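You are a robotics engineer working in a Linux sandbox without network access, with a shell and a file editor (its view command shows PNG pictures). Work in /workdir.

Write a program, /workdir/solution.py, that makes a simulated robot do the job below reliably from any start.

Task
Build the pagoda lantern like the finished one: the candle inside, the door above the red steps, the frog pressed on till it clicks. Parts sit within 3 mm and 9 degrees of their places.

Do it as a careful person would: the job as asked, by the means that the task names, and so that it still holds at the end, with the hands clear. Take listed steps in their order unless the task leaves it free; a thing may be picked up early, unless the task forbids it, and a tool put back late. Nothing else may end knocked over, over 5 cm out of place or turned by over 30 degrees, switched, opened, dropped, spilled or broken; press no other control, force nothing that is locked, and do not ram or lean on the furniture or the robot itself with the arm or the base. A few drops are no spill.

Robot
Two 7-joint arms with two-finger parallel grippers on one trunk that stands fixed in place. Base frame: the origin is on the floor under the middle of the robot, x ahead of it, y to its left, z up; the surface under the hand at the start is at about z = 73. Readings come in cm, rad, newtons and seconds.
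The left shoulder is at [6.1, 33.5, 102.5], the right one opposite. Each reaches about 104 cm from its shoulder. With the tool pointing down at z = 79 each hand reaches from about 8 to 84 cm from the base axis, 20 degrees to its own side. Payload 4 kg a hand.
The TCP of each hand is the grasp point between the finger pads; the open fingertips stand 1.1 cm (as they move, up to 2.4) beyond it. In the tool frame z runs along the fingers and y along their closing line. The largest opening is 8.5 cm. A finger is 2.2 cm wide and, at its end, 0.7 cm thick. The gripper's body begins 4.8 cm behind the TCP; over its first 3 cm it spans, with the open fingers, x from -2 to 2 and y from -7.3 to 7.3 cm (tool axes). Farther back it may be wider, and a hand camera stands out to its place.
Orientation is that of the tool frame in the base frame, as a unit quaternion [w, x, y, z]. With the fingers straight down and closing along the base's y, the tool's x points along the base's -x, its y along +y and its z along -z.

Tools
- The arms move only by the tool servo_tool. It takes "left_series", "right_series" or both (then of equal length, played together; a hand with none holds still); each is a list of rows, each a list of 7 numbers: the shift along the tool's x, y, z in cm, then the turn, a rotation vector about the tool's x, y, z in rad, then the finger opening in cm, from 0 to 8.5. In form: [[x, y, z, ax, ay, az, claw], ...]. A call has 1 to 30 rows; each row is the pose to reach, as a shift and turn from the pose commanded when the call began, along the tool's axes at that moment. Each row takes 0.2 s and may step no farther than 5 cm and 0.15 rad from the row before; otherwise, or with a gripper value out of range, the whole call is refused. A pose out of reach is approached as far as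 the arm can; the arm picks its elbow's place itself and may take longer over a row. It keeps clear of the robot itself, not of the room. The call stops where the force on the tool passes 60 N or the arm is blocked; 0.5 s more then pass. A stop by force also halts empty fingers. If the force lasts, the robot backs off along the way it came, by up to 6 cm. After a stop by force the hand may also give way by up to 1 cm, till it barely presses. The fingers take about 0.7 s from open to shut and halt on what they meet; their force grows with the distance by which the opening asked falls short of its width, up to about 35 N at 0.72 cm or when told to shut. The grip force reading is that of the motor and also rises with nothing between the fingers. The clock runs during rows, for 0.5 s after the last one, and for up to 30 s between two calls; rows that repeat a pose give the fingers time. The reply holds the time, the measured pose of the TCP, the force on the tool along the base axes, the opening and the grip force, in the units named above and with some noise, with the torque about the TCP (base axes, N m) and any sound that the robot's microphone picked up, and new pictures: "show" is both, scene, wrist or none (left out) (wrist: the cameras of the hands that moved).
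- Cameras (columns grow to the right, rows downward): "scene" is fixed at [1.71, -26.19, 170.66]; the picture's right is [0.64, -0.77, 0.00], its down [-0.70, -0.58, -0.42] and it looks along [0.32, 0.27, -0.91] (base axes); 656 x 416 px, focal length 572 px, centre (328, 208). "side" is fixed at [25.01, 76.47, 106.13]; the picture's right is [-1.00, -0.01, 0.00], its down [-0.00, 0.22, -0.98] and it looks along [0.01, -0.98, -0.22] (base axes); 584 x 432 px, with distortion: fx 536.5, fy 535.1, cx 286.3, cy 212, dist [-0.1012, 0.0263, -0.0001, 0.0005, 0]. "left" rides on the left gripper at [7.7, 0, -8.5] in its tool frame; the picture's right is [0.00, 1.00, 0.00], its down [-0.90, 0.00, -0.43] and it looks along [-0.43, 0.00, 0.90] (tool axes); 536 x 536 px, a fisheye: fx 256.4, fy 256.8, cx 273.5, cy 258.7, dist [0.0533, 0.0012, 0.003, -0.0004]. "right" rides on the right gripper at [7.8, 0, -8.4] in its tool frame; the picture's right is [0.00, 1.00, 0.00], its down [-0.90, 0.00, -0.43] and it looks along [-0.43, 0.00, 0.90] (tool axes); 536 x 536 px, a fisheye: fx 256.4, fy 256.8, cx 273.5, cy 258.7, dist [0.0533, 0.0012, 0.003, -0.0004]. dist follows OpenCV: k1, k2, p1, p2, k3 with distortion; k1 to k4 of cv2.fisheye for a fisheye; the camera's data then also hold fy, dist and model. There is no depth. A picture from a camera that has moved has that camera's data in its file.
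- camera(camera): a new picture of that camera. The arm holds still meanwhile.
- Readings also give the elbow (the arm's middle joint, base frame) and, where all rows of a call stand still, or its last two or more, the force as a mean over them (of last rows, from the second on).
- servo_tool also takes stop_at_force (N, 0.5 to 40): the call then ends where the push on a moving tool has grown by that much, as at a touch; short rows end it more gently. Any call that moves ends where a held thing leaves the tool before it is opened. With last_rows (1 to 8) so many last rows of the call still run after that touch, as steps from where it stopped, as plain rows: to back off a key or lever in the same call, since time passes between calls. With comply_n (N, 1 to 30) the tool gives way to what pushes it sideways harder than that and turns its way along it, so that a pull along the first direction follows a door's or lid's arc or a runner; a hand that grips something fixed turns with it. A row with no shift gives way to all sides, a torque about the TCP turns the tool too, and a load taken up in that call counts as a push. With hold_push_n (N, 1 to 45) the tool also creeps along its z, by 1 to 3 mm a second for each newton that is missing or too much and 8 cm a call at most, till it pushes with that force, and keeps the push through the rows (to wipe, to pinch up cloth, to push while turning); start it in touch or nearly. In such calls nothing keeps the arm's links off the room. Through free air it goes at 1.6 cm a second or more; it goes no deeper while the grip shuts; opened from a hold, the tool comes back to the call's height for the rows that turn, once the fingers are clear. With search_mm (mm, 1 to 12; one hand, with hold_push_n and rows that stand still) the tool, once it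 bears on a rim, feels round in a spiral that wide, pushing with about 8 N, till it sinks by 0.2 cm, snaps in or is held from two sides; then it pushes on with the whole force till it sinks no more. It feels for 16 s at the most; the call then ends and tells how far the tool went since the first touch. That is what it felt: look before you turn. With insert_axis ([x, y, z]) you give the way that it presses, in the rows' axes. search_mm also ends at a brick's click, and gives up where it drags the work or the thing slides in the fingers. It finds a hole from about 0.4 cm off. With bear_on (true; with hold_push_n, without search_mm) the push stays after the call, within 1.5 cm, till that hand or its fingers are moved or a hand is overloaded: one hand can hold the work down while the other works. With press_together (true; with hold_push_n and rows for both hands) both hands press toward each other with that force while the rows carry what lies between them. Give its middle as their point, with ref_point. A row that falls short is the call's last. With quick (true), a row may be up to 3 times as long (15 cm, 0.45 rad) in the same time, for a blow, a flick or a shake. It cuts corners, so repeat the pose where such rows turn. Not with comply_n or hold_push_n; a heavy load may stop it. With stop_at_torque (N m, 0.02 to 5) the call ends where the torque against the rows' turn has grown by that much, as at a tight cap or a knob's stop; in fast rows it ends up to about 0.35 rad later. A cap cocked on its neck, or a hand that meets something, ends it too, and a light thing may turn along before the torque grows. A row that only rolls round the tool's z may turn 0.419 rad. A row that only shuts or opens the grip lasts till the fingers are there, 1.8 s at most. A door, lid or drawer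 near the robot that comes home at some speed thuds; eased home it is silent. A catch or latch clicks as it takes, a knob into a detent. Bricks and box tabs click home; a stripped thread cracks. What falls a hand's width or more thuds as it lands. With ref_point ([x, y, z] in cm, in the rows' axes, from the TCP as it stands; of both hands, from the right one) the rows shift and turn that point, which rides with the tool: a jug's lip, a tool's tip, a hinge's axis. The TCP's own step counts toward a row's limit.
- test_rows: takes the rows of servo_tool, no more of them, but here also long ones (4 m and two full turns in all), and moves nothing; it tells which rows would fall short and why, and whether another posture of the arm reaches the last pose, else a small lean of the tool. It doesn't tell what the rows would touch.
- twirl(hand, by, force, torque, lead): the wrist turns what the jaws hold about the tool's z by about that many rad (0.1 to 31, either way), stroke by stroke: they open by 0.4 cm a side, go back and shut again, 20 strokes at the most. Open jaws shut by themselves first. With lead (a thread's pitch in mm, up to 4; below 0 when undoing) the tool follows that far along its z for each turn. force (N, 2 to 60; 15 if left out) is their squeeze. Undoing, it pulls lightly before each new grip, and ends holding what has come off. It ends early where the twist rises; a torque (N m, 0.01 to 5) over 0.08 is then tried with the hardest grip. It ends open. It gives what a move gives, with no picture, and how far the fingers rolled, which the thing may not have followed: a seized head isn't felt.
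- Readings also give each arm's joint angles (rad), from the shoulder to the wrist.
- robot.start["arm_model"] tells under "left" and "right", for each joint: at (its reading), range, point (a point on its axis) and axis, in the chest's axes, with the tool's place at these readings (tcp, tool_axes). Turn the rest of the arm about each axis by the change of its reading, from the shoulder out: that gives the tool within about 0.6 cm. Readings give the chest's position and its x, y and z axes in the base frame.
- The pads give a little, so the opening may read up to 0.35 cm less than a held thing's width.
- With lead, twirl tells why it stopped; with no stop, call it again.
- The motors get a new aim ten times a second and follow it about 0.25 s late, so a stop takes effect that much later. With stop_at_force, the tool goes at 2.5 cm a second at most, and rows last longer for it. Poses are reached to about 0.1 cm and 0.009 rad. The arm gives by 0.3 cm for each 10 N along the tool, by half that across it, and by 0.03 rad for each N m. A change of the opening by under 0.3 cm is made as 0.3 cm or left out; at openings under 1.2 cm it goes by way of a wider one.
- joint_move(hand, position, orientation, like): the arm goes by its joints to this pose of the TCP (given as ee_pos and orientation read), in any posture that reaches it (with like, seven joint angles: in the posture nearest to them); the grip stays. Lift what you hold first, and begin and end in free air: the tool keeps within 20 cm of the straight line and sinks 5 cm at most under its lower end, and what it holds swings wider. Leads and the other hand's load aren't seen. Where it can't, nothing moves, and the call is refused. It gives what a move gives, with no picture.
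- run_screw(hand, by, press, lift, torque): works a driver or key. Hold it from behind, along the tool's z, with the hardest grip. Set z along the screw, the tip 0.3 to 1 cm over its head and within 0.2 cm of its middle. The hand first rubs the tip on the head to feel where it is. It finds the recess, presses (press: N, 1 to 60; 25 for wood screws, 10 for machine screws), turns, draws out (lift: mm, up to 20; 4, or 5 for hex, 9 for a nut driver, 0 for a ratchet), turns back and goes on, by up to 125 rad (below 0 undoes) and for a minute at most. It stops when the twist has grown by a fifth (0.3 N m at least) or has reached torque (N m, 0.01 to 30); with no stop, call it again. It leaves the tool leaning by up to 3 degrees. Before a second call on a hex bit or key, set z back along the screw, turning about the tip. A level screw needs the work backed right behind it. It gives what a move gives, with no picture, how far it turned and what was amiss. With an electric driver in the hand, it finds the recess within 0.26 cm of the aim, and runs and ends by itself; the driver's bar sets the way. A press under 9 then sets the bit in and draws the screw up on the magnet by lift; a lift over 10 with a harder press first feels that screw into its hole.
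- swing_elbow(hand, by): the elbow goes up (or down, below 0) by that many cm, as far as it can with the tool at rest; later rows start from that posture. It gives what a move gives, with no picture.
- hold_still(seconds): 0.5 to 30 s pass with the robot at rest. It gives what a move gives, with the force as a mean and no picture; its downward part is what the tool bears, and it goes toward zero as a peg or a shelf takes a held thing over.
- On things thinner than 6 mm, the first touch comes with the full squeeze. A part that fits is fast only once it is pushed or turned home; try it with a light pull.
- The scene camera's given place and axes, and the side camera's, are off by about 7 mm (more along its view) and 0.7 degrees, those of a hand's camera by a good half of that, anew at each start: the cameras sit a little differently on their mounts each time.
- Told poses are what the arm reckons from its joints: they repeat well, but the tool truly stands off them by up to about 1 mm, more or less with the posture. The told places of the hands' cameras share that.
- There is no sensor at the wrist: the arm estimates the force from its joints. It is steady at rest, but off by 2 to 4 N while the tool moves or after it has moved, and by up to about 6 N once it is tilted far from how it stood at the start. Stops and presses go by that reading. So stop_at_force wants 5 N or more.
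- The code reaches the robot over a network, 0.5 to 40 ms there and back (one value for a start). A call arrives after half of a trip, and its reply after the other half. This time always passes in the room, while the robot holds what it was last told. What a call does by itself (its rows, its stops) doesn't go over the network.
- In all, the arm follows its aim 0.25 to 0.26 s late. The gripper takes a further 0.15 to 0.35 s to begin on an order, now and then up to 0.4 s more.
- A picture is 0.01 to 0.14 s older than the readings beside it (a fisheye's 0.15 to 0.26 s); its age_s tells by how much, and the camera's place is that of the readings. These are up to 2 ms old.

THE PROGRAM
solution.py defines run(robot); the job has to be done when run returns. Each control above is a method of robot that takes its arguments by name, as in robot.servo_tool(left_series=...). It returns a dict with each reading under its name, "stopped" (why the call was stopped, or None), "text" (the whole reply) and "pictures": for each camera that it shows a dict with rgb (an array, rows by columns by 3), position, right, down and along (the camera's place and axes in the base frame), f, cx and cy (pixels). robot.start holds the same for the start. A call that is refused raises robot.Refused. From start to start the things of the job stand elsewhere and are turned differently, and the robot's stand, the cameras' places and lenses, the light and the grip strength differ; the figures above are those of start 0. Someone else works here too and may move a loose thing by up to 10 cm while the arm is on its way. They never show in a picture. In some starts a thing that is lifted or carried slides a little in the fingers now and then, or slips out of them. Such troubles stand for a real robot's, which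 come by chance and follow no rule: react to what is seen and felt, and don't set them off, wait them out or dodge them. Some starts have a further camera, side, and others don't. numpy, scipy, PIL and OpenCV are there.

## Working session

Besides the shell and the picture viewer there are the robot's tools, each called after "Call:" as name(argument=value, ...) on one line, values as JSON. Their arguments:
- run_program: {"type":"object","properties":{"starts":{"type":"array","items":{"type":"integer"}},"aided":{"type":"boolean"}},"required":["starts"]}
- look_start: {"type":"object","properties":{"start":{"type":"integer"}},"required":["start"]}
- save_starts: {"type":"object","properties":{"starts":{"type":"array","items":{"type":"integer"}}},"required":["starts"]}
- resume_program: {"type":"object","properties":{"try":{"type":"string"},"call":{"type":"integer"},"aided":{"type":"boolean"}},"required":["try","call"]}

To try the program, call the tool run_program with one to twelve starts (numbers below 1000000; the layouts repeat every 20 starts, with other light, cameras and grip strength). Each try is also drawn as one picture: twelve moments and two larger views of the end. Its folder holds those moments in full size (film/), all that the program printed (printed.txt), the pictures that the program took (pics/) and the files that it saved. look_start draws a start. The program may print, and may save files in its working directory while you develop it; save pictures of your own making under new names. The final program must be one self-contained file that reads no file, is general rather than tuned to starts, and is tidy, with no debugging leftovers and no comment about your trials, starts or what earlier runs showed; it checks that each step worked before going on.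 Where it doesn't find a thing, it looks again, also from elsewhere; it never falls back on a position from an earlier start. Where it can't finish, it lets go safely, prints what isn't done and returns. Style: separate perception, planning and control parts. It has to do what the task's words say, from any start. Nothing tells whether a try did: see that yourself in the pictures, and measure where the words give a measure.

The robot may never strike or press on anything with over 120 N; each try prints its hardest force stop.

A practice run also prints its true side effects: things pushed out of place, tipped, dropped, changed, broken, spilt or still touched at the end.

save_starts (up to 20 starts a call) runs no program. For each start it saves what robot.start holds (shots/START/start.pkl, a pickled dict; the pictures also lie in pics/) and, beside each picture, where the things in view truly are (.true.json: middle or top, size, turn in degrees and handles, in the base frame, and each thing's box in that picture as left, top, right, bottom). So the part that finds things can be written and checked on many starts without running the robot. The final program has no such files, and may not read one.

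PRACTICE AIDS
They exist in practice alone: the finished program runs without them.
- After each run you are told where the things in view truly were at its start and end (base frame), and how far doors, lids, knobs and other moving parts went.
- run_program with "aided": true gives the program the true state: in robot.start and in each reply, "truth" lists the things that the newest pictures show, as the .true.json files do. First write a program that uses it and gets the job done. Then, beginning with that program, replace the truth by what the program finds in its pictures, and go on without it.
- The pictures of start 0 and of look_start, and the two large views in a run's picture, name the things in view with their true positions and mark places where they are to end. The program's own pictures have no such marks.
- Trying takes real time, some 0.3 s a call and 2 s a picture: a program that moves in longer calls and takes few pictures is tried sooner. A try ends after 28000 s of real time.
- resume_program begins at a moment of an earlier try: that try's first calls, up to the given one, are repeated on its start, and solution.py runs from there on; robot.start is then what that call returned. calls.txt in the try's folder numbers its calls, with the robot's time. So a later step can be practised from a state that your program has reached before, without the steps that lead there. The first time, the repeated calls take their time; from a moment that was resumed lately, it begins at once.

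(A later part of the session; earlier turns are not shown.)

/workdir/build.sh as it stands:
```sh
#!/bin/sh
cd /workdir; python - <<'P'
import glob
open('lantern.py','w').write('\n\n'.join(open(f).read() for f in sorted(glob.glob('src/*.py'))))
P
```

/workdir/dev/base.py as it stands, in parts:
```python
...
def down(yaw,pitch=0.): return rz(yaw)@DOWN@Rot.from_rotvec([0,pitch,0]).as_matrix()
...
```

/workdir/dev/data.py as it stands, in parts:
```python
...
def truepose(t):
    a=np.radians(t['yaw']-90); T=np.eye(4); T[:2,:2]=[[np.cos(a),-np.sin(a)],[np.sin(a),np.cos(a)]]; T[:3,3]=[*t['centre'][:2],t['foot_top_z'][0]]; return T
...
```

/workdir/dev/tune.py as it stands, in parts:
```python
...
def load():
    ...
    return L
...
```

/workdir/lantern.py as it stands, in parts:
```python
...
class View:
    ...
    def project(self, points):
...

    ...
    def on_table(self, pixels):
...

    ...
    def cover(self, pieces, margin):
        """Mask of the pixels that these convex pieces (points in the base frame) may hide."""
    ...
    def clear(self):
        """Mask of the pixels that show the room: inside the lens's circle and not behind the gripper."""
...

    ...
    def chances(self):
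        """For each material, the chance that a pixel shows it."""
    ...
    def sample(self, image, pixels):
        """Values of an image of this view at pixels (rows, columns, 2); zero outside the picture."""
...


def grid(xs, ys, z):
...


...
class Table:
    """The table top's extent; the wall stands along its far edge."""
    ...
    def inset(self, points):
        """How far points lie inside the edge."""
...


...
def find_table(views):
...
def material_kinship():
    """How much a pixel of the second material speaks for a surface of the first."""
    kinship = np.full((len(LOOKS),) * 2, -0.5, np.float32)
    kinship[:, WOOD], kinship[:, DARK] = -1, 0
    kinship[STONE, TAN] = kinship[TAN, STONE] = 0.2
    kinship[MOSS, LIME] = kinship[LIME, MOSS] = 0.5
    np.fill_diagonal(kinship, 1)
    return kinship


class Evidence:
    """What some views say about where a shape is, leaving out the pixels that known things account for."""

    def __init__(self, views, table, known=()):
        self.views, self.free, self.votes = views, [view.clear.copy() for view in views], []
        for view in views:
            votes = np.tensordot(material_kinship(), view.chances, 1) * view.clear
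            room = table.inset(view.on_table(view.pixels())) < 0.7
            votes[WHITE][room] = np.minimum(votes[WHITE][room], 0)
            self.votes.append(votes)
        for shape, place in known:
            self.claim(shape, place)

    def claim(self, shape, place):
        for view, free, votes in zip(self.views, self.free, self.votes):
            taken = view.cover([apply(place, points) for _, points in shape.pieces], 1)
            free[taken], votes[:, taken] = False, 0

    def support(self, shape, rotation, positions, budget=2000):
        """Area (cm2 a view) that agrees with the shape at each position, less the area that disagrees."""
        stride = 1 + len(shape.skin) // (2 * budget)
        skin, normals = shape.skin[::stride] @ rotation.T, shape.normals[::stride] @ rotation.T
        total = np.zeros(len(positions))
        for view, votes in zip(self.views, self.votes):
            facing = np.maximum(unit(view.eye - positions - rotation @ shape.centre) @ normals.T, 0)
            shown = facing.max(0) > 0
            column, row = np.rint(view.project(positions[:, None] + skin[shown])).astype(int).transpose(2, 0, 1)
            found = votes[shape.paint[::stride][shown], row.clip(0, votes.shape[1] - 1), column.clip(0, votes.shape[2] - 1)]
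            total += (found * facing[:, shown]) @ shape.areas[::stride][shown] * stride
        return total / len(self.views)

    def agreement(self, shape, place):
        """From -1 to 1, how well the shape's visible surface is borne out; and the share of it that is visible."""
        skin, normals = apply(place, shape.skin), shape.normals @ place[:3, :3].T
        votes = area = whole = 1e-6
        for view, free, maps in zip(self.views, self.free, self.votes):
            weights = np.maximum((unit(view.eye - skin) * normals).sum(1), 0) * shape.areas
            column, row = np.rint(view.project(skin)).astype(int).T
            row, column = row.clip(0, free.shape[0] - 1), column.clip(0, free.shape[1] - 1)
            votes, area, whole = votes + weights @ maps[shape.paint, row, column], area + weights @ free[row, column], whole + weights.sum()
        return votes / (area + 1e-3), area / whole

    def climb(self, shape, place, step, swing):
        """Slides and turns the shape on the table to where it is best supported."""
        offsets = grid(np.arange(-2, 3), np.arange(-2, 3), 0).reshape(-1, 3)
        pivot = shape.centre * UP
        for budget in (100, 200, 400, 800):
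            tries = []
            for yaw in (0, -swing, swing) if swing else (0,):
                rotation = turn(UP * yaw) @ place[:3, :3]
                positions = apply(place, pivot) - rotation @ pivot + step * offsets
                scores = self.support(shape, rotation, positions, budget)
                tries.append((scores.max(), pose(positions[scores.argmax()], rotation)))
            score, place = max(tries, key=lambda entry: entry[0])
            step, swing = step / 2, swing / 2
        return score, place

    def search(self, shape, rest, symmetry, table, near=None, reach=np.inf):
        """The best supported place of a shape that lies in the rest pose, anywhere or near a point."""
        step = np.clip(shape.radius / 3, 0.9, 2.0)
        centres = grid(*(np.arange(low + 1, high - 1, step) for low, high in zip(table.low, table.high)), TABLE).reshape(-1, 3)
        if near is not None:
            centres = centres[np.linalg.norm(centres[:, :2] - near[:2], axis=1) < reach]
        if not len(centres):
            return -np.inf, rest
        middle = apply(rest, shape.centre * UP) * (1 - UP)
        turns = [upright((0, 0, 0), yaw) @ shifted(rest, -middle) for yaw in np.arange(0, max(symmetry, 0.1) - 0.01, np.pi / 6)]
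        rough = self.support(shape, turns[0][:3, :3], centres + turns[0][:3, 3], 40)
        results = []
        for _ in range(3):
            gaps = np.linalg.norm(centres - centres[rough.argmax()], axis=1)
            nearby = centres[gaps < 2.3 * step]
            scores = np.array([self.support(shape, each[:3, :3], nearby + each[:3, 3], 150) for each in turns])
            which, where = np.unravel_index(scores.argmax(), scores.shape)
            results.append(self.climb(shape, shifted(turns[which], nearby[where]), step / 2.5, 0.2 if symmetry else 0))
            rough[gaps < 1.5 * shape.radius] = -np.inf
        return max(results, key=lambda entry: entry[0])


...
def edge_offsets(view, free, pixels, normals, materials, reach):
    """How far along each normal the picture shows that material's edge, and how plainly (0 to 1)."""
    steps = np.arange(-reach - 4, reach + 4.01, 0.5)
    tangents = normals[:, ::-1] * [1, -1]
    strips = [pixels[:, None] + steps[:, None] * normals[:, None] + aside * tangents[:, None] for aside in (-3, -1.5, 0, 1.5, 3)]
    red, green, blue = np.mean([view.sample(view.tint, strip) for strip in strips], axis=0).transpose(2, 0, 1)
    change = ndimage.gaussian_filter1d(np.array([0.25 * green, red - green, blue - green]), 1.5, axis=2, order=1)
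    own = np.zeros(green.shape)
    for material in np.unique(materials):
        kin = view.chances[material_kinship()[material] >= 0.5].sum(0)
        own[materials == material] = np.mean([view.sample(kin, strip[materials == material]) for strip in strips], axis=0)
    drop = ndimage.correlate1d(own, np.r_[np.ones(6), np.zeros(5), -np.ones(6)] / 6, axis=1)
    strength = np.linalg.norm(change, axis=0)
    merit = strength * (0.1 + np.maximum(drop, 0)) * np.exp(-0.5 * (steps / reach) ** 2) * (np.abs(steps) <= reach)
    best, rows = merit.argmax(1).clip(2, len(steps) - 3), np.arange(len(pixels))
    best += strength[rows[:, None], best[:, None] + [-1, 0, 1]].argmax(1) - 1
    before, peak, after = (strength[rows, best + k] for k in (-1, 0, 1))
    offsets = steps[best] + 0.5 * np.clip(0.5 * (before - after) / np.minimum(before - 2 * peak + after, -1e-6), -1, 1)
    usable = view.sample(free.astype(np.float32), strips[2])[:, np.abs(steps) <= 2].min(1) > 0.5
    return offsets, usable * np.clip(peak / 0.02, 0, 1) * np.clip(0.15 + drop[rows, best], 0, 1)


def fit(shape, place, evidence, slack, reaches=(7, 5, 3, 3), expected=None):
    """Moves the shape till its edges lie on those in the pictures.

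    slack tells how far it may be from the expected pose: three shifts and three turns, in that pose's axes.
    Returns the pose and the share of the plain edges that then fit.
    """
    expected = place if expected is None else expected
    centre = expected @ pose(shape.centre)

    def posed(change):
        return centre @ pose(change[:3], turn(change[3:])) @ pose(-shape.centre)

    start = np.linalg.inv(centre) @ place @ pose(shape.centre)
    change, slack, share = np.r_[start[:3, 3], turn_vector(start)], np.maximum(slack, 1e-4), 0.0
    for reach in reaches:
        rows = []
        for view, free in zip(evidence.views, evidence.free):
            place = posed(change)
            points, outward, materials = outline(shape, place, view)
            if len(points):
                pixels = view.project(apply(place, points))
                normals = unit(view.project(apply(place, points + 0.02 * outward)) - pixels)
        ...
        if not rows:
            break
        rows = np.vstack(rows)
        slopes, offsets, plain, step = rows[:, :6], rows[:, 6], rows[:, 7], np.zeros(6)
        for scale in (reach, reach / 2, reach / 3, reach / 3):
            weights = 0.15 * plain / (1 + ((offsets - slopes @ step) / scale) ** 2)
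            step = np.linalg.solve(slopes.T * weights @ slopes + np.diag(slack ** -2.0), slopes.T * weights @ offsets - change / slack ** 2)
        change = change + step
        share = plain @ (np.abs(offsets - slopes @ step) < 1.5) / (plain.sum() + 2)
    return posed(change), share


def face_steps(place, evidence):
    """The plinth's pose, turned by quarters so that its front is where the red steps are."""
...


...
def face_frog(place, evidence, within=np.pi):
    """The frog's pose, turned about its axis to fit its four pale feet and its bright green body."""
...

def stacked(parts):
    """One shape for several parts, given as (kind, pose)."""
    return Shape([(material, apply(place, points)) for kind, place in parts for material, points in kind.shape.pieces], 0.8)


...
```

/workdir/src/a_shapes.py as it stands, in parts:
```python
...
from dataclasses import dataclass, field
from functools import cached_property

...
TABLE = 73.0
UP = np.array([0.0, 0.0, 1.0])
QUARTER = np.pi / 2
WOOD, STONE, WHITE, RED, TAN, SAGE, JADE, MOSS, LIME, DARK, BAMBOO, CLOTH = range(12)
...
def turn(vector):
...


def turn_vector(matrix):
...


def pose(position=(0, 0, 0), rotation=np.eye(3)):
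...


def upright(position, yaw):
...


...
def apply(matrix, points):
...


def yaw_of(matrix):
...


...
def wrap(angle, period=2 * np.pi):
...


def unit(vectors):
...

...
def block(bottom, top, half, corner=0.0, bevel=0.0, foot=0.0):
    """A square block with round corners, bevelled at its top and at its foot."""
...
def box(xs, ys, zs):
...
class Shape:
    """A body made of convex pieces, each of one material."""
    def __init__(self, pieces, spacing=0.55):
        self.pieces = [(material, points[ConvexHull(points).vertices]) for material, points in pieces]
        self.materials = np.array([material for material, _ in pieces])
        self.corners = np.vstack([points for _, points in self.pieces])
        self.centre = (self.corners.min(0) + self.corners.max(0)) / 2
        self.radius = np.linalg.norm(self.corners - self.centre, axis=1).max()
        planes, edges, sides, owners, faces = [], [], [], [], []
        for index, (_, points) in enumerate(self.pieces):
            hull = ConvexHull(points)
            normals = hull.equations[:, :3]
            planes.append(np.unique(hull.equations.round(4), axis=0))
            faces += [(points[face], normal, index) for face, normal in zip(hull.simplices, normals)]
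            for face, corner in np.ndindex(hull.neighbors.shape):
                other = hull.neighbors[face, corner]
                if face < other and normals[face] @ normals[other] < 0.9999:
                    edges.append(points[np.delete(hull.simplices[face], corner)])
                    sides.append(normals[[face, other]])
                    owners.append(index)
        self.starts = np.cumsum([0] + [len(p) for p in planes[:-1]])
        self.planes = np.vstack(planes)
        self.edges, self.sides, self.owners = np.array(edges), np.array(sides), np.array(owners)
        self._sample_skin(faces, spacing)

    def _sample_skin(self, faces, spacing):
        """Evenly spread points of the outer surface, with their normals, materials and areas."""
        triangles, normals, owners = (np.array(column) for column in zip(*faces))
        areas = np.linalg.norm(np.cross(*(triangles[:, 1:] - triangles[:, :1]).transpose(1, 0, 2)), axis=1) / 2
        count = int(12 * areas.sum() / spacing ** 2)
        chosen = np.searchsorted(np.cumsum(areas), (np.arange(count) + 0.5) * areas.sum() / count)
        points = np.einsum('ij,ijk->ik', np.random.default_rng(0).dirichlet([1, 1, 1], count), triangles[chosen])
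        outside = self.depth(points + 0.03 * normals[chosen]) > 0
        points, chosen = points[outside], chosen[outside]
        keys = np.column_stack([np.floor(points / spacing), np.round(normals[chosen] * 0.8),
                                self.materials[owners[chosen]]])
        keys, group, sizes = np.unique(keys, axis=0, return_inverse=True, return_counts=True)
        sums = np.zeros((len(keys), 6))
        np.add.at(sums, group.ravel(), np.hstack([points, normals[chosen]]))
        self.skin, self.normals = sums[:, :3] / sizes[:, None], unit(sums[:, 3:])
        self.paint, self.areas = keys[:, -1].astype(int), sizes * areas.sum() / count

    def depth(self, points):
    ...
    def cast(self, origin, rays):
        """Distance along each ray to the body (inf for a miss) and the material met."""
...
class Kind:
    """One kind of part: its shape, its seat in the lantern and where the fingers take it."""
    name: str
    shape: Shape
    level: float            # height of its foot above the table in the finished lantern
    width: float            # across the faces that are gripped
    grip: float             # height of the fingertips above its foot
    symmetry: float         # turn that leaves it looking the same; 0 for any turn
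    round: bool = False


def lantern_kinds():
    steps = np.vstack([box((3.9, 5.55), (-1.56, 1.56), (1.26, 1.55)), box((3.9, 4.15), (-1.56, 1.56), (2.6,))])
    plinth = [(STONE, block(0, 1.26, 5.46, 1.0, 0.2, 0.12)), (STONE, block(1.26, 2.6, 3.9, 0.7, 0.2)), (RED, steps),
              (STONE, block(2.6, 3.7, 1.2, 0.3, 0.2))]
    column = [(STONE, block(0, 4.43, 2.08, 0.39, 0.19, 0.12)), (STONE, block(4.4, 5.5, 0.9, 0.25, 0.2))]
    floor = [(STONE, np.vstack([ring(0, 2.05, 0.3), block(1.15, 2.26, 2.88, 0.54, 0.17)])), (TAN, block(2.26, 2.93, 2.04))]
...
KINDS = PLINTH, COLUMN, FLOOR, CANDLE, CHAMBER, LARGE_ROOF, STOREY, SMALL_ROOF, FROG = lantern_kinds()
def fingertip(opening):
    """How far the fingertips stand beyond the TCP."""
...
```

```bash
cd /workdir; python - <<'E'
s=open('src/a_shapes.py').read()
s=s.replace('''        self._sample_skin(faces, spacing)

    def _sample_skin(self, faces, spacing):
        """Evenly spread points of the outer surface, with their normals, materials and areas."""
        triangles, normals, owners = (np.array(column) for column in zip(*faces))
''','''        self.faces, self.spacing = faces, spacing

    @cached_property
    def skin(self):
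        """Evenly spread points of the outer surface, with their normals, materials and areas."""
        triangles, normals, owners = (np.array(column) for column in zip(*self.faces))
''').replace("count = int(12 * areas.sum() / spacing ** 2)","count = int(12 * areas.sum() / self.spacing ** 2)").replace("np.floor(points / spacing)","np.floor(points / self.spacing)")
s=s.replace('''        self.skin, self.normals = sums[:, :3] / sizes[:, None], unit(sums[:, 3:])
        self.paint, self.areas = keys[:, -1].astype(int), sizes * areas.sum() / count
''','''        return sums[:, :3] / sizes[:, None], unit(sums[:, 3:]), keys[:, -1].astype(int), sizes * areas.sum() / count
''')
s=s.replace("from functools import cached_property","from functools import cache, cached_property")
open('src/a_shapes.py','w').write(s)
s=open('src/c_find.py').read()
i=s.index('    def __init__(self, views, table, known=())'); j=s.index('    def climb')
s=s[:i]+'''    def __init__(self, views, table, known=()):
        self.views, self.table = views, table
        self.free = [view.clear.copy() for view in views]
        for shape, place in known:
            self.claim(shape, place)

    def claim(self, shape, place):
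        for view, free in zip(self.views, self.free):
            free &= ~view.cover([apply(place, points) for _, points in shape.pieces], 1)

    @cached_property
    def votes(self):
        """For each view and material, how much each pixel speaks for it. Wall and floor don't count as white."""
        maps = [np.tensordot(KINSHIP, view.chances, 1) for view in self.views]
        for view, votes in zip(self.views, maps):
            room = self.table.inset(view.on_table(view.pixels())) < 0.7
            votes[WHITE][room] = np.minimum(votes[WHITE][room], 0)
        return maps

    def ask(self, index, points, materials):
        """The votes of one view for these materials at these points, and where it has a say."""
        pixels = np.rint(self.views[index].project(points)).astype(int)
        free = self.free[index]
        row, column = pixels[..., 1].clip(0, free.shape[0] - 1), pixels[..., 0].clip(0, free.shape[1] - 1)
        return self.votes[index][materials, row, column] * free[row, column], free[row, column]

    def support(self, shape, rotation, positions, budget=2000):
        """Area (cm2 a view) that agrees with the shape at each position, less the area that disagrees."""
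        stride = 1 + len(shape.skin[0]) // (2 * budget)
        points, normals, materials, areas = (column[::stride] for column in shape.skin)
        total = np.zeros(len(positions))
        for index, view in enumerate(self.views):
            facing = np.maximum(unit(view.eye - positions - rotation @ shape.centre) @ rotation @ normals.T, 0)
            shown = facing.max(0) > 0
            votes, _ = self.ask(index, positions[:, None] + points[shown] @ rotation.T, materials[shown])
            total += (votes * facing[:, shown]) @ areas[shown] * stride
        return total / len(self.views)

    def agreement(self, shape, place):
        """From -1 to 1, how well the shape is borne out where it can be seen; and how much of it can be."""
        points, normals, materials, areas = shape.skin
        agreed, seen, whole = 0, 1e-3, 1e-3
        for index, view in enumerate(self.views):
            eye = apply(np.linalg.inv(place), view.eye)
            weights = np.maximum((unit(eye - points) * normals).sum(1), 0) * areas
            front = weights > 0
            weights[front] *= shape.cast(eye, unit(points[front] - eye))[0] > np.linalg.norm(points[front] - eye, axis=1) - 0.4
            votes, free = self.ask(index, apply(place, points), materials)
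            agreed, seen, whole = agreed + weights @ votes, seen + weights @ free, whole + weights.sum()
        return agreed / seen, seen / whole

'''+s[j:]
s=s.replace("def search(self, shape, rest, symmetry, table, near=None, reach=np.inf):","def search(self, shape, rest, symmetry, near=None, reach=np.inf):").replace("zip(table.low, table.high)","zip(self.table.low, self.table.high)")
s=s.replace('''    return kinship

''','''    return kinship


KINSHIP = material_kinship()

''').replace("material_kinship()[material]","KINSHIP[material]")
i=s.index('def stacked')
s=s[:i]+'''@cache
def lantern(count):
    """The shape of the lantern's lowest parts, so many of them, when they sit in their places."""
    return Shape([(material, points + UP * kind.level) for kind in KINDS[:count] for material, points in kind.shape.pieces], 0.8)
'''
s=s.replace("share = plain @ (np.abs(offsets - slopes @ step) < 1.5) / (plain.sum() + 2)","merit = plain @ np.exp(-(offsets - slopes @ step) ** 2 / 2)").replace("change, slack, share =","change, slack, merit =").replace("return posed(change), share","return posed(change), merit").replace("Returns the pose and the share of the plain edges that then fit.","Returns the pose and how much plain edge then fits.")
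open('src/c_find.py','w').write(s)
E
cat > src/d_world.py <<'E'
# ---------------------------------------------------------------------------------- perception: the scene

ON_TABLE = np.array([1, 1, 0, 0, 0, 0.2])
CONVINCING = 0.35           # the agreement from which a part counts as seen


class Scene:
    """What is known of the table and the things on it. The tower is the plinth and what is built on it."""

    def __init__(self):
        self.table = self.sample = self.tower = None
        self.built = 1
        self.loose = {}
        self.clutter = np.zeros((0, 3))

    def things(self, without=None):
        """Shapes and poses of all known things but one loose part."""
        fixed = [(lantern(len(KINDS)), self.sample), (lantern(self.built), self.tower)]
        loose = [(kind.shape, place) for kind, place in self.loose.items() if kind is not without]
        return [(shape, place) for shape, place in fixed if place is not None] + loose

    def missing(self):
        return [PLINTH] * (self.tower is None) + [kind for kind in KINDS[self.built:] if kind not in self.loose]

    def seat_of(self, kind):
        return self.tower @ pose(UP * kind.level)

    def survey(self, views):
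        """Finds everything anew in pictures that together cover the table."""
        self.table = find_table(views) or self.table
        if self.table is None:
            return
        evidence = Evidence(views, self.table)
        self.sample = self._find_stack(evidence, len(KINDS))
        self.tower = self._find_stack(evidence, self.built)
        self.loose = {}
        self.find_loose(evidence)
        self._find_clutter(evidence)

    def _find_stack(self, evidence, count):
        shape = lantern(count)
        place, _ = fit(shape, evidence.search(shape, np.eye(4), QUARTER)[1], evidence, ON_TABLE, (4, 3))
        place = face_steps(place, evidence)
        if evidence.agreement(shape, place)[0] < CONVINCING:
            return None
        evidence.claim(shape, place)
        return place

    def find_loose(self, evidence):
        """Looks for the missing parts in what is unexplained, the large ones first."""
        for kind in sorted(set(self.missing()) - {PLINTH}, key=lambda each: -each.shape.radius):
            score, place = evidence.search(kind.shape, np.eye(4), kind.outline_turn)
            place, _ = fit(kind.shape, place, evidence, ON_TABLE * [1, 1, 1, 1, 1, not kind.round], (4, 3))
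            agreed, seen = evidence.agreement(kind.shape, place)
            if agreed > CONVINCING and seen > 0.25:
                self.loose[kind] = place
                evidence.claim(kind.shape, place)

    def _find_clutter(self, evidence):
        """Marks where the table is covered by something else, such as a tray or a cloth."""
        places = grid(*(np.arange(low + 1, high - 1, 0.5) for low, high in zip(self.table.low, self.table.high)), TABLE)
        covered = bare = 0
        for view, free in zip(evidence.views, evidence.free):
            pixels = view.project(places)
            wood = view.sample(cv2.blur(view.chances[[WOOD, DARK]].sum(0), (3, 3)), pixels) > 0.3
            seen = view.sample(free.astype(np.float32), pixels) > 0.9
            covered, bare = covered + (seen & ~wood), bare + (seen & wood)
        self.clutter = places[ndimage.binary_opening((covered > 0) & (bare == 0), iterations=1)]

    def refine(self, kind, views):
        """Brings a loose part's pose up to date from near by. False where it isn't there any more."""
        evidence = Evidence(views, self.table, self.things(without=kind))
        _, place = evidence.climb(kind.shape, self.loose[kind], 0.4, 0 if kind.round else 0.15)
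        place, _ = fit(kind.shape, place, evidence, ON_TABLE * [1, 1, 1, 1, 1, not kind.round])
        agreed, seen = evidence.agreement(kind.shape, place)
        if agreed < CONVINCING or seen < 0.4:
            return False
        self.loose[kind] = place
        return True

    def refine_tower(self, view, in_front=()):
        """Brings the tower's pose up to date from near by. False where it isn't there any more."""
        shape = lantern(self.built)
        others = [thing for thing in self.things() if thing[0] is not shape]
        evidence = Evidence([view], self.table, [*others, *in_front])
        place, _ = fit(shape, self.tower, evidence, np.array([0.4, 0.4, 0.1, 0, 0, 0.03]))
        if evidence.agreement(shape, place)[0] < CONVINCING:
            return False
        self.tower = upright([*place[:2, 3], TABLE], yaw_of(place))
        return True

    def gone(self, view):
        """The loose parts whose places this view shows without them."""
        absent = []
        for kind, place in self.loose.items():
            if np.linalg.norm(place[:3, 3] - view.eye) < 45:
                agreed, seen = Evidence([view], self.table, self.things(without=kind)).agreement(kind.shape, place)
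                if seen > 0.7 and agreed < -0.2:
                    absent.append(kind)
        return absent


def locate_held(kind, hold, view, table):
    """The held part's pose in the tool frame, which was hold; and how well the picture agrees with it."""
    evidence, expected = Evidence([view], table), view.tool @ hold
    slack = np.array([0.12, 0.12, 0.5, 0.01, 0.01, 0 if kind.round else 0.02])
    fits = [fit(kind.shape, expected @ pose(UP * slide), evidence, slack, (6, 4, 3), expected) for slide in (0, -0.35, -0.7, 0.35)]
    place = max(fits, key=lambda entry: entry[1] * (1.15 if entry is fits[0] else 1))[0]
    if kind is FROG:
        place = face_frog(place, evidence, 0.3)
    return np.linalg.inv(view.tool) @ place, evidence.agreement(kind.shape, place)[0]
E
cat > src/e_plan.py <<'E'
# ---------------------------------------------------------------------------------- planning
# A stance is a pose of the tool with its closing line level: x, y, z, yaw and pitch. At yaw 0 the
# camera is on the robot's side of the hand; a pitch below 0 points the fingers away from the camera.

HIGH = TABLE + 37           # the hand clears a finished lantern at this height
LOOK = 6.0                  # the hand looks at a part from this far above the grip
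ARRIVE = 4.0                # a part comes in this far above its seat


def tool_pose(stance):
    return pose(stance[:3], turn(UP * stance[3]) @ np.diag([-1.0, 1, -1]) @ turn([0, stance[4], 0]))


def stance_of(tool, near_yaw=0.0):
    yaw = np.arctan2(-tool[0, 1], tool[1, 1])
    return np.array([*tool[:3, 3], near_yaw + wrap(yaw - near_yaw), np.arctan2(tool[2, 0], -tool[2, 2])])


def raised(stance, by):
    return stance + [0, 0, by, 0, 0]


def resample(stances, step, swing):
    """The same path in even steps of at most that length and angle."""
    stances = np.asarray(stances, float)
    moves = np.diff(stances, axis=0)
    effort = np.maximum(np.linalg.norm(moves[:, :3], axis=1) / step, np.linalg.norm(moves[:, 3:], axis=1) / swing)
    along = np.r_[0, np.cumsum(effort + 1e-9)]
    marks = np.linspace(0, along[-1], int(np.ceil(along[-1])) + 1)
    return np.column_stack([np.interp(marks, along, column) for column in stances.T])


class Kinematics:
    """Foresees the joint angles of one arm, which follows a path with the least joint motion."""
    MARGINS = np.array([0.15, 0.15, 0.15, 0.15, 0.15, 0.1, 0.25])
    POSTURES = np.array([[-0.15, 0.53, -0.8, 1.34, 0.37, 1.42, 0], [0.25, 0.4, 0, 1.5, 0, 1.3, 0], [0.6, 0.5, 0.8, 1.45, -0.4, 1.4, 0]])

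    def __init__(self, model, chest):
        self.reference, self.limits = np.array(model['at']), np.array(model['range'])
        self.points, self.axes = apply(chest, np.array(model['point'])), unit(np.array(model['axis']) @ chest[:3, :3].T)
        self.tool = chest @ pose(model['tcp'], Rotation.from_matrix(np.array(model['tool_axes']).T).as_matrix())
        self.shoulder, self.wrist = self.points[1], apply(np.linalg.inv(self.tool), self.points[5])

    def forward(self, joints):
        """The tool's pose, and each joint's place and axis."""
        motion, points, axes = np.eye(4), [], []
        for point, axis, angle in zip(self.points, self.axes, joints - self.reference):
            points.append(apply(motion, point))
            axes.append(motion[:3, :3] @ axis)
            rotation = cv2.Rodrigues(axis * angle)[0]
            motion = motion @ pose(point - rotation @ point, rotation)
        return motion @ self.tool, np.array(points), np.array(axes)

    def solve(self, joints, target, rounds):
        for _ in range(rounds):
            tool, points, axes = self.forward(joints)
            gap = np.r_[(target - tool)[:3, 3] / 100, turn_vector(target @ np.linalg.inv(tool))]
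            jacobian = np.vstack([np.cross(axes, tool[:3, 3] - points).T / 100, axes.T])
            step = jacobian.T @ np.linalg.solve(jacobian @ jacobian.T + 1e-4 * np.eye(6), gap)
            joints = joints + step / max(1, np.abs(step).max() / 0.5)
        return joints

    def bearing(self, position):
        return np.arctan2(position[1] - self.shoulder[1], position[0] - self.shoulder[0])

    def reaches(self, stance):
        return 28 < np.linalg.norm(apply(tool_pose(stance), self.wrist) - self.shoulder) < 71.5

    def postures(self, stance):
        """Joint angles for a stance with the elbow out, up and in."""
        for seed in self.POSTURES:
            yaw = stance_of(self.forward(seed)[0])[3]
            joints = self.solve(seed, tool_pose([*stance[:3], yaw, stance[4]]), 8)
            joints[6] = wrap(joints[6] + np.sign(self.forward(joints)[2][6, 2]) * (stance[3] - yaw))
            yield self.solve(joints, tool_pose(stance), 4)

    def trace(self, joints, stances):
        """The joint angles at the path's end; None where it nears a limit or brings the elbow low."""
        low = np.minimum(self.limits[:, 0] + self.MARGINS, joints - 0.02)
        high = np.maximum(self.limits[:, 1] - self.MARGINS, joints + 0.02)
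        for stance in resample(stances, 4, 0.25)[1:]:
            before, joints = joints, self.solve(joints, tool_pose(stance), 2)
            tool, points, _ = self.forward(joints)
            if (np.any((joints < low) | (joints > high)) or np.abs(joints - before).max() > 0.6 or joints[5] < 0.15
                    or np.linalg.norm(tool[:3, 3] - stance[:3]) > 0.5 or points[3, 2] < TABLE + 36):
                return None
        return joints


@cache
def hand_points(opening):
    """Points all over the gripper, its camera and the wrist, in the tool frame."""
    tip, gap = fingertip(opening), opening / 2
    parts = [box((-2, 2), (-4.3, 4.3), (-4.8, -10)), box((-5.3, -3), (-2, 2), (-8.2, -12.5)),
             box((3, 10.1), (-1.3, 1.3), (-8.3, -11.8)), box((0, 8.1), (-4.6, 4.6), (-13.8, -16.5)),
             block(-16, -10, 3.9, 3.9), block(-36, -16, 4.8, 4.8)]
    links = [np.vstack([box((-1.5, 1.5), (side * gap, side * (gap + 3.3)), (tip - 4.1,)),
                        box((-2, 2), (0, side * (5.4 + 0.3 * gap)), (-6.5, -9.5))]) for side in (-1, 1)]
    fingers = [np.vstack([box((-1.1, 1.1), (side * gap, side * (gap + 0.75)), (tip,)),
                          box((-1.3, 1.3), (side * gap, side * (gap + 1.5)), (tip - 3.9,))]) for side in (-1, 1)]
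    return np.vstack([outer_points(Shape([(DARK, points) for points in group], spacing))
                      for group, spacing in ((parts, 4.0), (links, 2.0), (fingers, 1.2))])


def outer_points(shape, step=1.2):
    """A thin cloud of points on a shape's edges and faces."""
    along = np.concatenate([np.linspace(*edge, 2 + int(np.linalg.norm(edge[1] - edge[0]) / step)) for edge in shape.edges])
    points = np.vstack([shape.corners, along, shape.skin[0]])
    return points[np.unique(np.round(points / (0.55 * max(shape.spacing, step))), axis=0, return_index=True)[1]]


@cache
def part_points(kind):
    return outer_points(kind.shape)


class Ground:
    """A height map of the table, the things on it and the wall, grown by a margin."""
    CELL, CORNER, SIZE = 0.25, np.array([0.0, -80.0]), (440, 640)

    def __init__(self, scene, without, margin):
        self.heights = np.full(self.SIZE, TABLE, np.float32)
        self.heights[self.cells(scene.clutter)] = TABLE + 3
        for shape, place in scene.things(without):
            for _, points in shape.pieces:
                points, mask = apply(place, points), np.zeros(self.SIZE, np.uint8)
                cv2.fillConvexPoly(mask, cv2.convexHull(np.column_stack(self.cells(points)[::-1]).astype(np.int32)), 1)
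                if place is scene.sample:
                    mask = cv2.dilate(mask, np.ones((5, 5)))
                self.heights[mask > 0] = np.maximum(self.heights[mask > 0], points[:, 2].max())
        size = 2 * round(margin / self.CELL) + 1
        self.heights = cv2.dilate(self.heights, cv2.getStructuringElement(cv2.MORPH_ELLIPSE, (size, size)))
        self.heights[int((scene.table.high[0] - self.CORNER[0]) / self.CELL):] = np.inf

    def cells(self, points):
        index = np.rint((points[..., :2] - self.CORNER) / self.CELL).astype(int)
        return index[..., 0].clip(0, self.SIZE[0] - 1), index[..., 1].clip(0, self.SIZE[1] - 1)

    def lowest(self, body, stance):
        """How low the TCP may go at a stance before these points of the tool frame touch."""
        points = apply(tool_pose([*stance[:2], 0, *stance[3:]]), body)
        return (self.heights[self.cells(points)] - points[:, 2]).max()


def route(ground, body, start, goal, clearance, vias):
    """A path from start to goal that stays low but clear: its legs up, across and down. None where there's none."""
    options = [[start, goal]] + [[start, [*via, 0, *start[3:]], [*via, 0, *goal[3:]], goal] for via in vias]
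    best, least = None, np.inf
    for corners in options:
        path = resample(np.array(corners) * [1, 1, 0, 1, 1], 1.2, 0.12)
        if 8 * len(path) > least:
            continue
        needed = np.array([ground.lowest(body, stance) for stance in path]) + clearance
        needed[[0, -1]] = np.maximum(needed[[0, -1]], [start[2], goal[2]])
        steps = np.arange(len(path))
        path[:, 2] = (needed - 2.0 * np.maximum(np.abs(steps[:, None] - steps) - 1, 0)).max(1)
        cost = (path[:, 2] - TABLE + 2).sum()
        if cost < least and path[:, 2].max() < HIGH + 5:
            best, least = [np.array([start, path[0]]), path, np.array([path[-1], goal])], cost
    return best


@dataclass
class Trip:
    """The way of an empty hand to a stance; posture and home are set where the arm has to re-form first."""
    legs: list
    joints: np.ndarray
    posture: np.ndarray = None
    home: np.ndarray = None


@dataclass
class Transfer:
    """How a part is taken and where it goes."""
    arm: 'Arm'
    trip: Trip
    grasp: np.ndarray       # the tool's pose in the part's frame
    opening: float
    target: np.ndarray      # the part's pose at the end
    sweep: float            # the yaw through which the hand turns with it


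def grasp_pose(kind, side, pitch, height):
    """The tool's pose in a part's frame, with the lowest corner of the shut fingertips at that height."""
    depth = 0.3 if kind in (LARGE_ROOF, SMALL_ROOF) else 0.7
    middle = tool_pose([0, 0, height + depth * np.cos(pitch) + 1.1 * abs(np.sin(pitch)), side, pitch])
    return middle @ pose(UP * (depth - fingertip(kind.width)))


class Planner:
    """Finds collision-free ways for the hands in the scene as it is known now."""

    def __init__(self, scene, moving=None):
        self.scene, self.kind = scene, moving
        self.near, self.around = Ground(scene, moving, 0.25), Ground(scene, moving, 1.0)
        self.everything = Ground(scene, None, 1.0)

    def vias(self, start, goal):
        low, high = self.scene.table.low, self.scene.table.high
        middle = (start[:2] + goal[:2]) / 2
        spots = [middle + offset for offset in ((0, 0), (-8, 0), (-16, 0), (0, -10), (0, 10))]
        spots += [end[:2] + offset for end in (start, goal) for offset in ((-12, 0), (-8, -12), (-8, 12))]
        return np.clip(spots, low + 8, high - 12)

    def trips(self, arm, goal):
        """Ways for an empty hand to a stance, the simplest first."""
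        body, start = hand_points(8.5), arm.stance()
        clearance = min(7.5, goal[2] - self.everything.lowest(body, goal))
        direct = start[3] + wrap(goal[3] - start[3])
        starts = [(None, start, yaw) for yaw in (direct, direct - 2 * np.pi * np.sign(direct - start[3]))]
        yaw = goal[3] + arm.model.bearing(arm.home) - arm.model.bearing(goal)
        homes = [np.array([*arm.home, yaw + extra, 0]) for extra in (-0.8 * arm.side, 0.8 * arm.side)]
        postures = ((joints, home, goal[3]) for home in homes for joints in arm.model.postures(home))
        for posture, begin, yaw in itertools.chain(starts, postures):
            end = np.array([*goal[:3], yaw, goal[4]])
            legs = route(self.everything, body, begin, end, max(clearance, 4), self.vias(begin, end))
            if legs and (posture is None or abs(posture[6]) < 2.8):
                joints = arm.model.trace(arm.joints() if posture is None else posture, np.vstack(legs))
                if joints is not None:
                    yield Trip(legs, joints, posture, begin)

    def visit(self, arm, goal):
        """A way to a stance from which to look; None where there's none."""
        if arm.model.reaches(goal) and self.everything.lowest(hand_points(8.5), goal) < goal[2] - 1.5:
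            return next(self.trips(arm, goal), None)
        return None

    def carry(self, hold, start, goal):
        """The legs of a way for the hand with the moving part in it."""
        body = np.vstack([hand_points(self.kind.width), apply(hold, part_points(self.kind))])
        return route(self.around, body, start, goal, 1.8, self.vias(start, goal))

    def opening_for(self, stance):
        """The widest opening with which the fingers fit round the part at this stance; None where none does."""
        for spare in (1.8, 1.3, 0.9):
            opening = round(self.kind.width + spare, 2)
            if self.near.lowest(hand_points(opening), stance) < stance[2] - 0.1:
                return opening
        return None

    def grasps(self):
        """Clear grasps of the moving part: cost, the tool's pose in its frame, the stance and the opening."""
        kind, place = self.kind, self.scene.loose[self.kind]
        steepest = 25 if kind in (LARGE_ROOF, SMALL_ROOF, FROG) else 40
        for side in np.arange(12 if kind.round else 4) * (np.pi / 6 if kind.round else QUARTER):
            for pitch in np.radians([0, -8, 8, -16, 16, -24, 24, -32, 32, -40]):
                grasp = grasp_pose(kind, side, pitch, kind.grip)
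                stance = stance_of(place @ grasp)
                if abs(pitch) <= np.radians(steepest) and (opening := self.opening_for(stance)):
                    yield 12 * abs(pitch) + 3 * max(pitch, 0) + 3 * (kind.width + 1.8 - opening), grasp, stance, opening

    def transfer(self, arms, targets, arrive, shunned):
        """The best way to bring the moving part to one of the targets, given as (cost, pose); None where there's none.

        arms holds (cost, arm); shunned lists the (arm, stance) of grasps that have failed.
        """
        options, released = [], hand_points(round(self.kind.width + 1.2, 2))
        for grasp_cost, grasp, stance, opening in self.grasps():
            takers = [(cost, arm) for cost, arm in arms if arm.model.reaches(stance) and arm.model.reaches(raised(stance, LOOK))]
            for target_cost, target in targets if takers else ():
                drop = stance_of(target @ grasp, stance[3])
                if self.near.lowest(released, drop) > drop[2] + 1.2:
                    continue
                for arm_cost, arm in takers:
                    if arm.model.reaches(drop) and arm.model.reaches(raised(drop, LOOK)):
                        failed = sum(arm is other and abs(wrap(stance[3] - tried[3])) < 0.4 for other, tried in shunned)
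                        cost = grasp_cost + target_cost + arm_cost + 4 * failed + 0.3 * abs(wrap(stance[3] - arm.model.bearing(stance) - 0.6 * arm.side))
                        sweep = drop[3] - stance[3]
                        for each in (sweep, sweep - 2 * np.pi * np.sign(sweep)):
                            options.append((cost + 1.2 * abs(each), arm, grasp, stance, opening, target, each))
        for _, arm, grasp, stance, opening, target, sweep in sorted(options, key=lambda option: option[0])[:60]:
            drop = stance_of(target @ grasp, stance[3] + sweep)
            legs = self.carry(np.linalg.inv(grasp), stance, raised(drop, arrive))
            for trip in self.trips(arm, raised(stance, LOOK)) if legs else ():
                if arm.model.trace(trip.joints, np.vstack([raised(stance, LOOK), *legs, drop, raised(drop, LOOK)])) is not None:
                    return Transfer(arm, trip, grasp, opening, target, sweep)
        return None

    def seats(self):
        """The poses in which the moving part may sit on the tower."""
        step = self.kind.symmetry or np.pi / 6
        return [(0, self.scene.seat_of(self.kind) @ upright((0, 0, 0), yaw)) for yaw in np.arange(0, 2 * np.pi - 0.01, step)]

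    def free_spots(self, near):
        """Places on the table with room for the moving part and the hand round it, as (cost, position)."""
        room = ndimage.distance_transform_edt(self.near.heights <= TABLE) * Ground.CELL
        table = self.scene.table
        spots = grid(*(np.arange(low + 7, high - 9, 1.5) for low, high in zip(table.low, table.high)), TABLE).reshape(-1, 3)
        spare = room[self.near.cells(spots)] - np.linalg.norm(self.kind.shape.corners[:, :2], axis=1).max()
        costs = 0.12 * np.linalg.norm(spots[:, :2] - near[:2], axis=1) - np.minimum(spare, 5)
        costs += 0.5 * np.maximum(0, 18 - np.linalg.norm(spots - self.scene.sample[:3, 3], axis=1))
        costs[spare < 1] = np.inf
        chosen = []
        while len(chosen) < 5 and np.isfinite(costs.min()):
            chosen.append((costs.min(), spots[costs.argmin()]))
            costs[np.linalg.norm(spots - chosen[-1][1], axis=1) < 7] = np.inf
        return chosen
E
python - <<'E'
s=open('/workdir/src/a_shapes.py').read()
s=s.replace('''    round: bool = False

''','''    round: bool = False

    @property
    def outline_turn(self):
        """The turn that leaves its outline the same; 0 for any turn."""
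        return 0.0 if self.round else QUARTER

''')
open('/workdir/src/a_shapes.py','w').write(s)
E
./build.sh; cat > dev/plantest.py <<'E'
import sys; sys.path.insert(0,'/workdir/dev'); sys.path.insert(0,'/workdir')
from lantern import *; from data import *; import time
np.set_printoptions(precision=1,suppress=True,linewidth=200)
class FakeArm:
    def __init__(s,name,st):
        s.name=name; s.side=1 if name=='left' else -1
        s.model=Kinematics(st['arm_model'][name],pose(st['chest position'],np.array(st['chest axes']).T)); s.home=np.array([38,25*s.side,HIGH])
        s.s=np.array([30,50*s.side,HIGH,1.2*s.side,0]); s.q=next(s.model.postures(s.s))
    def stance(s): return s.s
    def joints(s): return s.q
def scene_of(n):
    al={t['name']:t for f in glob.glob(f'/workdir/shots/{n}/pics/*.true.json') for t in json.load(open(f))['things']}; sam=al['finished pagoda lantern']
    sc=Scene(); c=np.array(sam['centre'][:2]); sc.table=Table(c+[-37.7,-46.5],c+[6.3,55]); sc.sample=truepose(sam); sc.tower=truepose(al['lantern plinth'])
    sc.loose={KINDS[i]:truepose(al[n]) for n,i in NAMES.items() if i}
    sc.clutter=grid(c[0]-17.7+np.arange(-10,10,.5),c[1]+27.5+np.arange(-10,10,.5),TABLE).reshape(-1,3)
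    return sc
if __name__=='__main__':
  print(len(hand_points(8.5)),[len(part_points(k)) for k in KINDS])
  for n in map(int,sys.argv[1:]):
    st=pickle.load(open(f'/workdir/shots/{n}/start.pkl','rb')); sc=scene_of(n); arms=[FakeArm(h,st) for h in('right','left')]; out=[]; t=time.time()
    for k in KINDS[1:]:
        p=Planner(sc,k); T=p.transfer([(0,arms[0]),(5,arms[1])],p.seats(),ARRIVE,[])
        if T is None: out.append('  NONE(%d)     '%len(list(p.grasps())))
        else:
            g=T.trip.legs[-1][-1]-[0,0,LOOK,0,0]; d=stance_of(T.target@T.grasp,g[3]+T.sweep); legs=p.carry(np.linalg.inv(T.grasp),g,raised(d,ARRIVE))
            T.arm.q=T.arm.model.trace(T.trip.joints,np.vstack([*legs,raised(d,LOOK)])); T.arm.s=raised(d,LOOK)
            out.append('%s%s%4d%4d%5d %.1f'%(T.arm.name[0],' ' if T.trip.posture is None else '*',np.degrees(wrap(g[3])),np.degrees(g[4]),np.degrees(T.sweep),T.opening-k.width))
        del sc.loose[k]; sc.built+=1
    print('%2d'%n,'|'.join(out),round(time.time()-t),flush=True)
E
export OMP_NUM_THREADS=1; (timeout 550 python dev/plantest.py 0 1 2 3 4 5 6 7 8 9 > /tmp/a.txt 2>&1 &  timeout 550 python dev/plantest.py 10 11 12 13 14 15 16 17 18 19 > /tmp/b.txt 2>&1; wait); cat /tmp/a.txt /tmp/b.txt
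```

```text
593 [772, 249, 226, 98, 413, 718, 122, 420, 121]
 0 r  -10   0  -11 1.8|r    3   0  -24 1.8|r    0   0    8 1.8|r  -38   0   17 1.8|r    0   0  -22 1.8|r  -35   0   13 1.8|r   -4   0  -16 1.8|r   31   0  -22 1.8 2
 1 r  -15   0   -3 1.8|r  -41   0   23 1.8|r  -27   0    9 1.8|r    4   0  -22 1.8|r    0   0  -19 1.8|r  -13   0   -5 1.8|r    9  -8  -27 1.8|r  -64  -8   77 1.8 2
 2 r   27   0  -63 1.8|r   58   0   -4 1.8|r   38   0  -14 1.8|r   14   0  -49 1.8|r   -4   0  -30 1.8|r*  73   0  -18 1.8|r    0   0  -36 1.8|r* -25   0   49 1.8 2
 3 r*  34   0    0 1.8|r   54   0  -19 1.8|r   -4 -15    9 1.8|r   -4   8 -140 1.8|r*  22   0   12 1.8|r   48   0  -14 1.8|r    7   0   27 1.8|r   93   0  121 1.8 3
 4 r   27   0  -25 1.8|r   20   0  -18 1.8|r  -24   0   -4 1.8|r   47   0  134 1.8|r   11   0   -9 1.8|r   -9   0   11 1.8|r    6   0   -4 1.8|r  -14   0 -133 1.8 1
 5 r  -18   0  -44 1.8|r   40   0  -12 1.8|r -122  -8   30 1.8|r  -58   0 -184 1.8|r  -11   0   38 1.8|r   40   0  -13 1.8|r  -34   0  -28 1.8|r  -54   0   -7 1.8 2
 6 r   36   0  -22 1.8|r   -6   0   20 1.8|r   18   0   -4 1.8|r  -97 -15   20 1.8|r   -7   0   20 1.8|r   60   0  -46 1.8|r   18   0   -4 1.8|r    6   0    6 1.8 2
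 7 r  -12   0  -29 1.8|r  -63   0   22 1.8|r  -21   0   10 1.8|r  -35   0   -5 1.8|r   -5   0  -35 1.8|l* -59  -8   18 1.8|r   -2   0  -38 1.8|r    0   0 -101 1.8 2
 8 r   -3   0  -11 1.8|r   11   0  -26 1.8|r  -16  -8    1 1.8|r  -20   8  -83 1.8|l   -9   0   -5 1.8|r   31 -15  -46 1.8|r   16 -15  -31 1.8|r  -75 -15   90 1.8 2
 9 r   28 -15  -15 1.8|r   -3   0   18 1.8|r   23   0  -10 1.8|r  -76   0  -90 1.8|r   -7   0   20 1.8|r*  62   0   41 1.8|r* -19   0   33 1.8|r    9   0 -116 1.8 2
593 [772, 249, 226, 98, 413, 718, 122, 420, 121]
10 r  -24   0   -5 1.8|r   17   0  -47 1.8|r   -1   0    1 1.8|r*  -2   0  152 1.8|r    3  -8  -34 1.8|r  -13   0  -16 1.8|r  -19   0   -9 1.8|r  -25   8  -95 1.8 2
11 r    9   0  -35 1.8|r   21   0  -47 1.8|r    9   0   -6 1.8|r   10   0   52 1.8|r  -28   0    2 1.8|r   42 -15  -68 1.8|r   24   0   39 1.8|r   73   0   80 1.8 3
12 r*   0   0   -9 1.8|r  -10   0    1 1.8|r   -2   0   -6 1.8|r   65   0  106 1.8|l   -4   0   -3 1.8|r  -40   0   31 1.8|r   16   0  -24 1.8|r   29   0   -8 1.8 2
13 r  -20   0   19 1.8|r   -8   0    7 1.8|r   -6   0    6 1.8|r  -67   0  -22 1.8|r   21   0  -21 1.8|r    4   0   -5 1.8|r  -21   0   20 1.8|r   19   0  -49 1.8 1
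14 r*  47   0   -4 1.8|r*  22   0   19 1.8|r   -2   0   13 1.8|r   76   0   55 1.8|r  -69   0   21 1.8|r  -10   0  -38 1.8|r  -26   0  -22 1.8|r   17   0  -36 1.8 2
15 r    0   0   19 1.8|r   45   0  -25 1.8|r  -29   0  -11 1.8|r  -82   0 -167 1.8|r*  18   0    0 1.8|r   38   0  -18 1.8|r   -1   0   20 1.8|r   -7   0 -122 1.8 1
16 r  114   0  -19 1.8|r   63   0   31 1.8|r*  26   0    7 1.8|r -137   0  142 1.8|r   27  -8  -23 1.8|r   -3  -8    8 1.8|r*  13 -15   -9 1.8|r -144 -15  149 1.8 2
17 r  -35   8   -4 1.8|r  -53   0   13 1.8|r    0   0  -10 1.8|r   27   0 -157 1.8|r  -72   0   32 1.8|r  -70   0   30 1.8|r  -13   0  -25 1.8|r*  17   0  -87 1.8 2
18 r   65  -8   10 1.8|r  -34   0   20 1.8|r    1   0   13 1.8|r  -67   0 -126 1.8|r   20   0  -34 1.8|r   18   0  -32 1.8|r    9   0  -23 1.8|r   -6   0 -128 1.8 2
19 r   18   0  -30 1.8|r  -16   0    4 1.8|r -104  -8    2 1.8|r   55   0   23 1.8|r   -9   0   -1 1.8|r   13   0  -24 1.8|r   -8   0   -3 1.8|r    1   0   17 1.8 2
```

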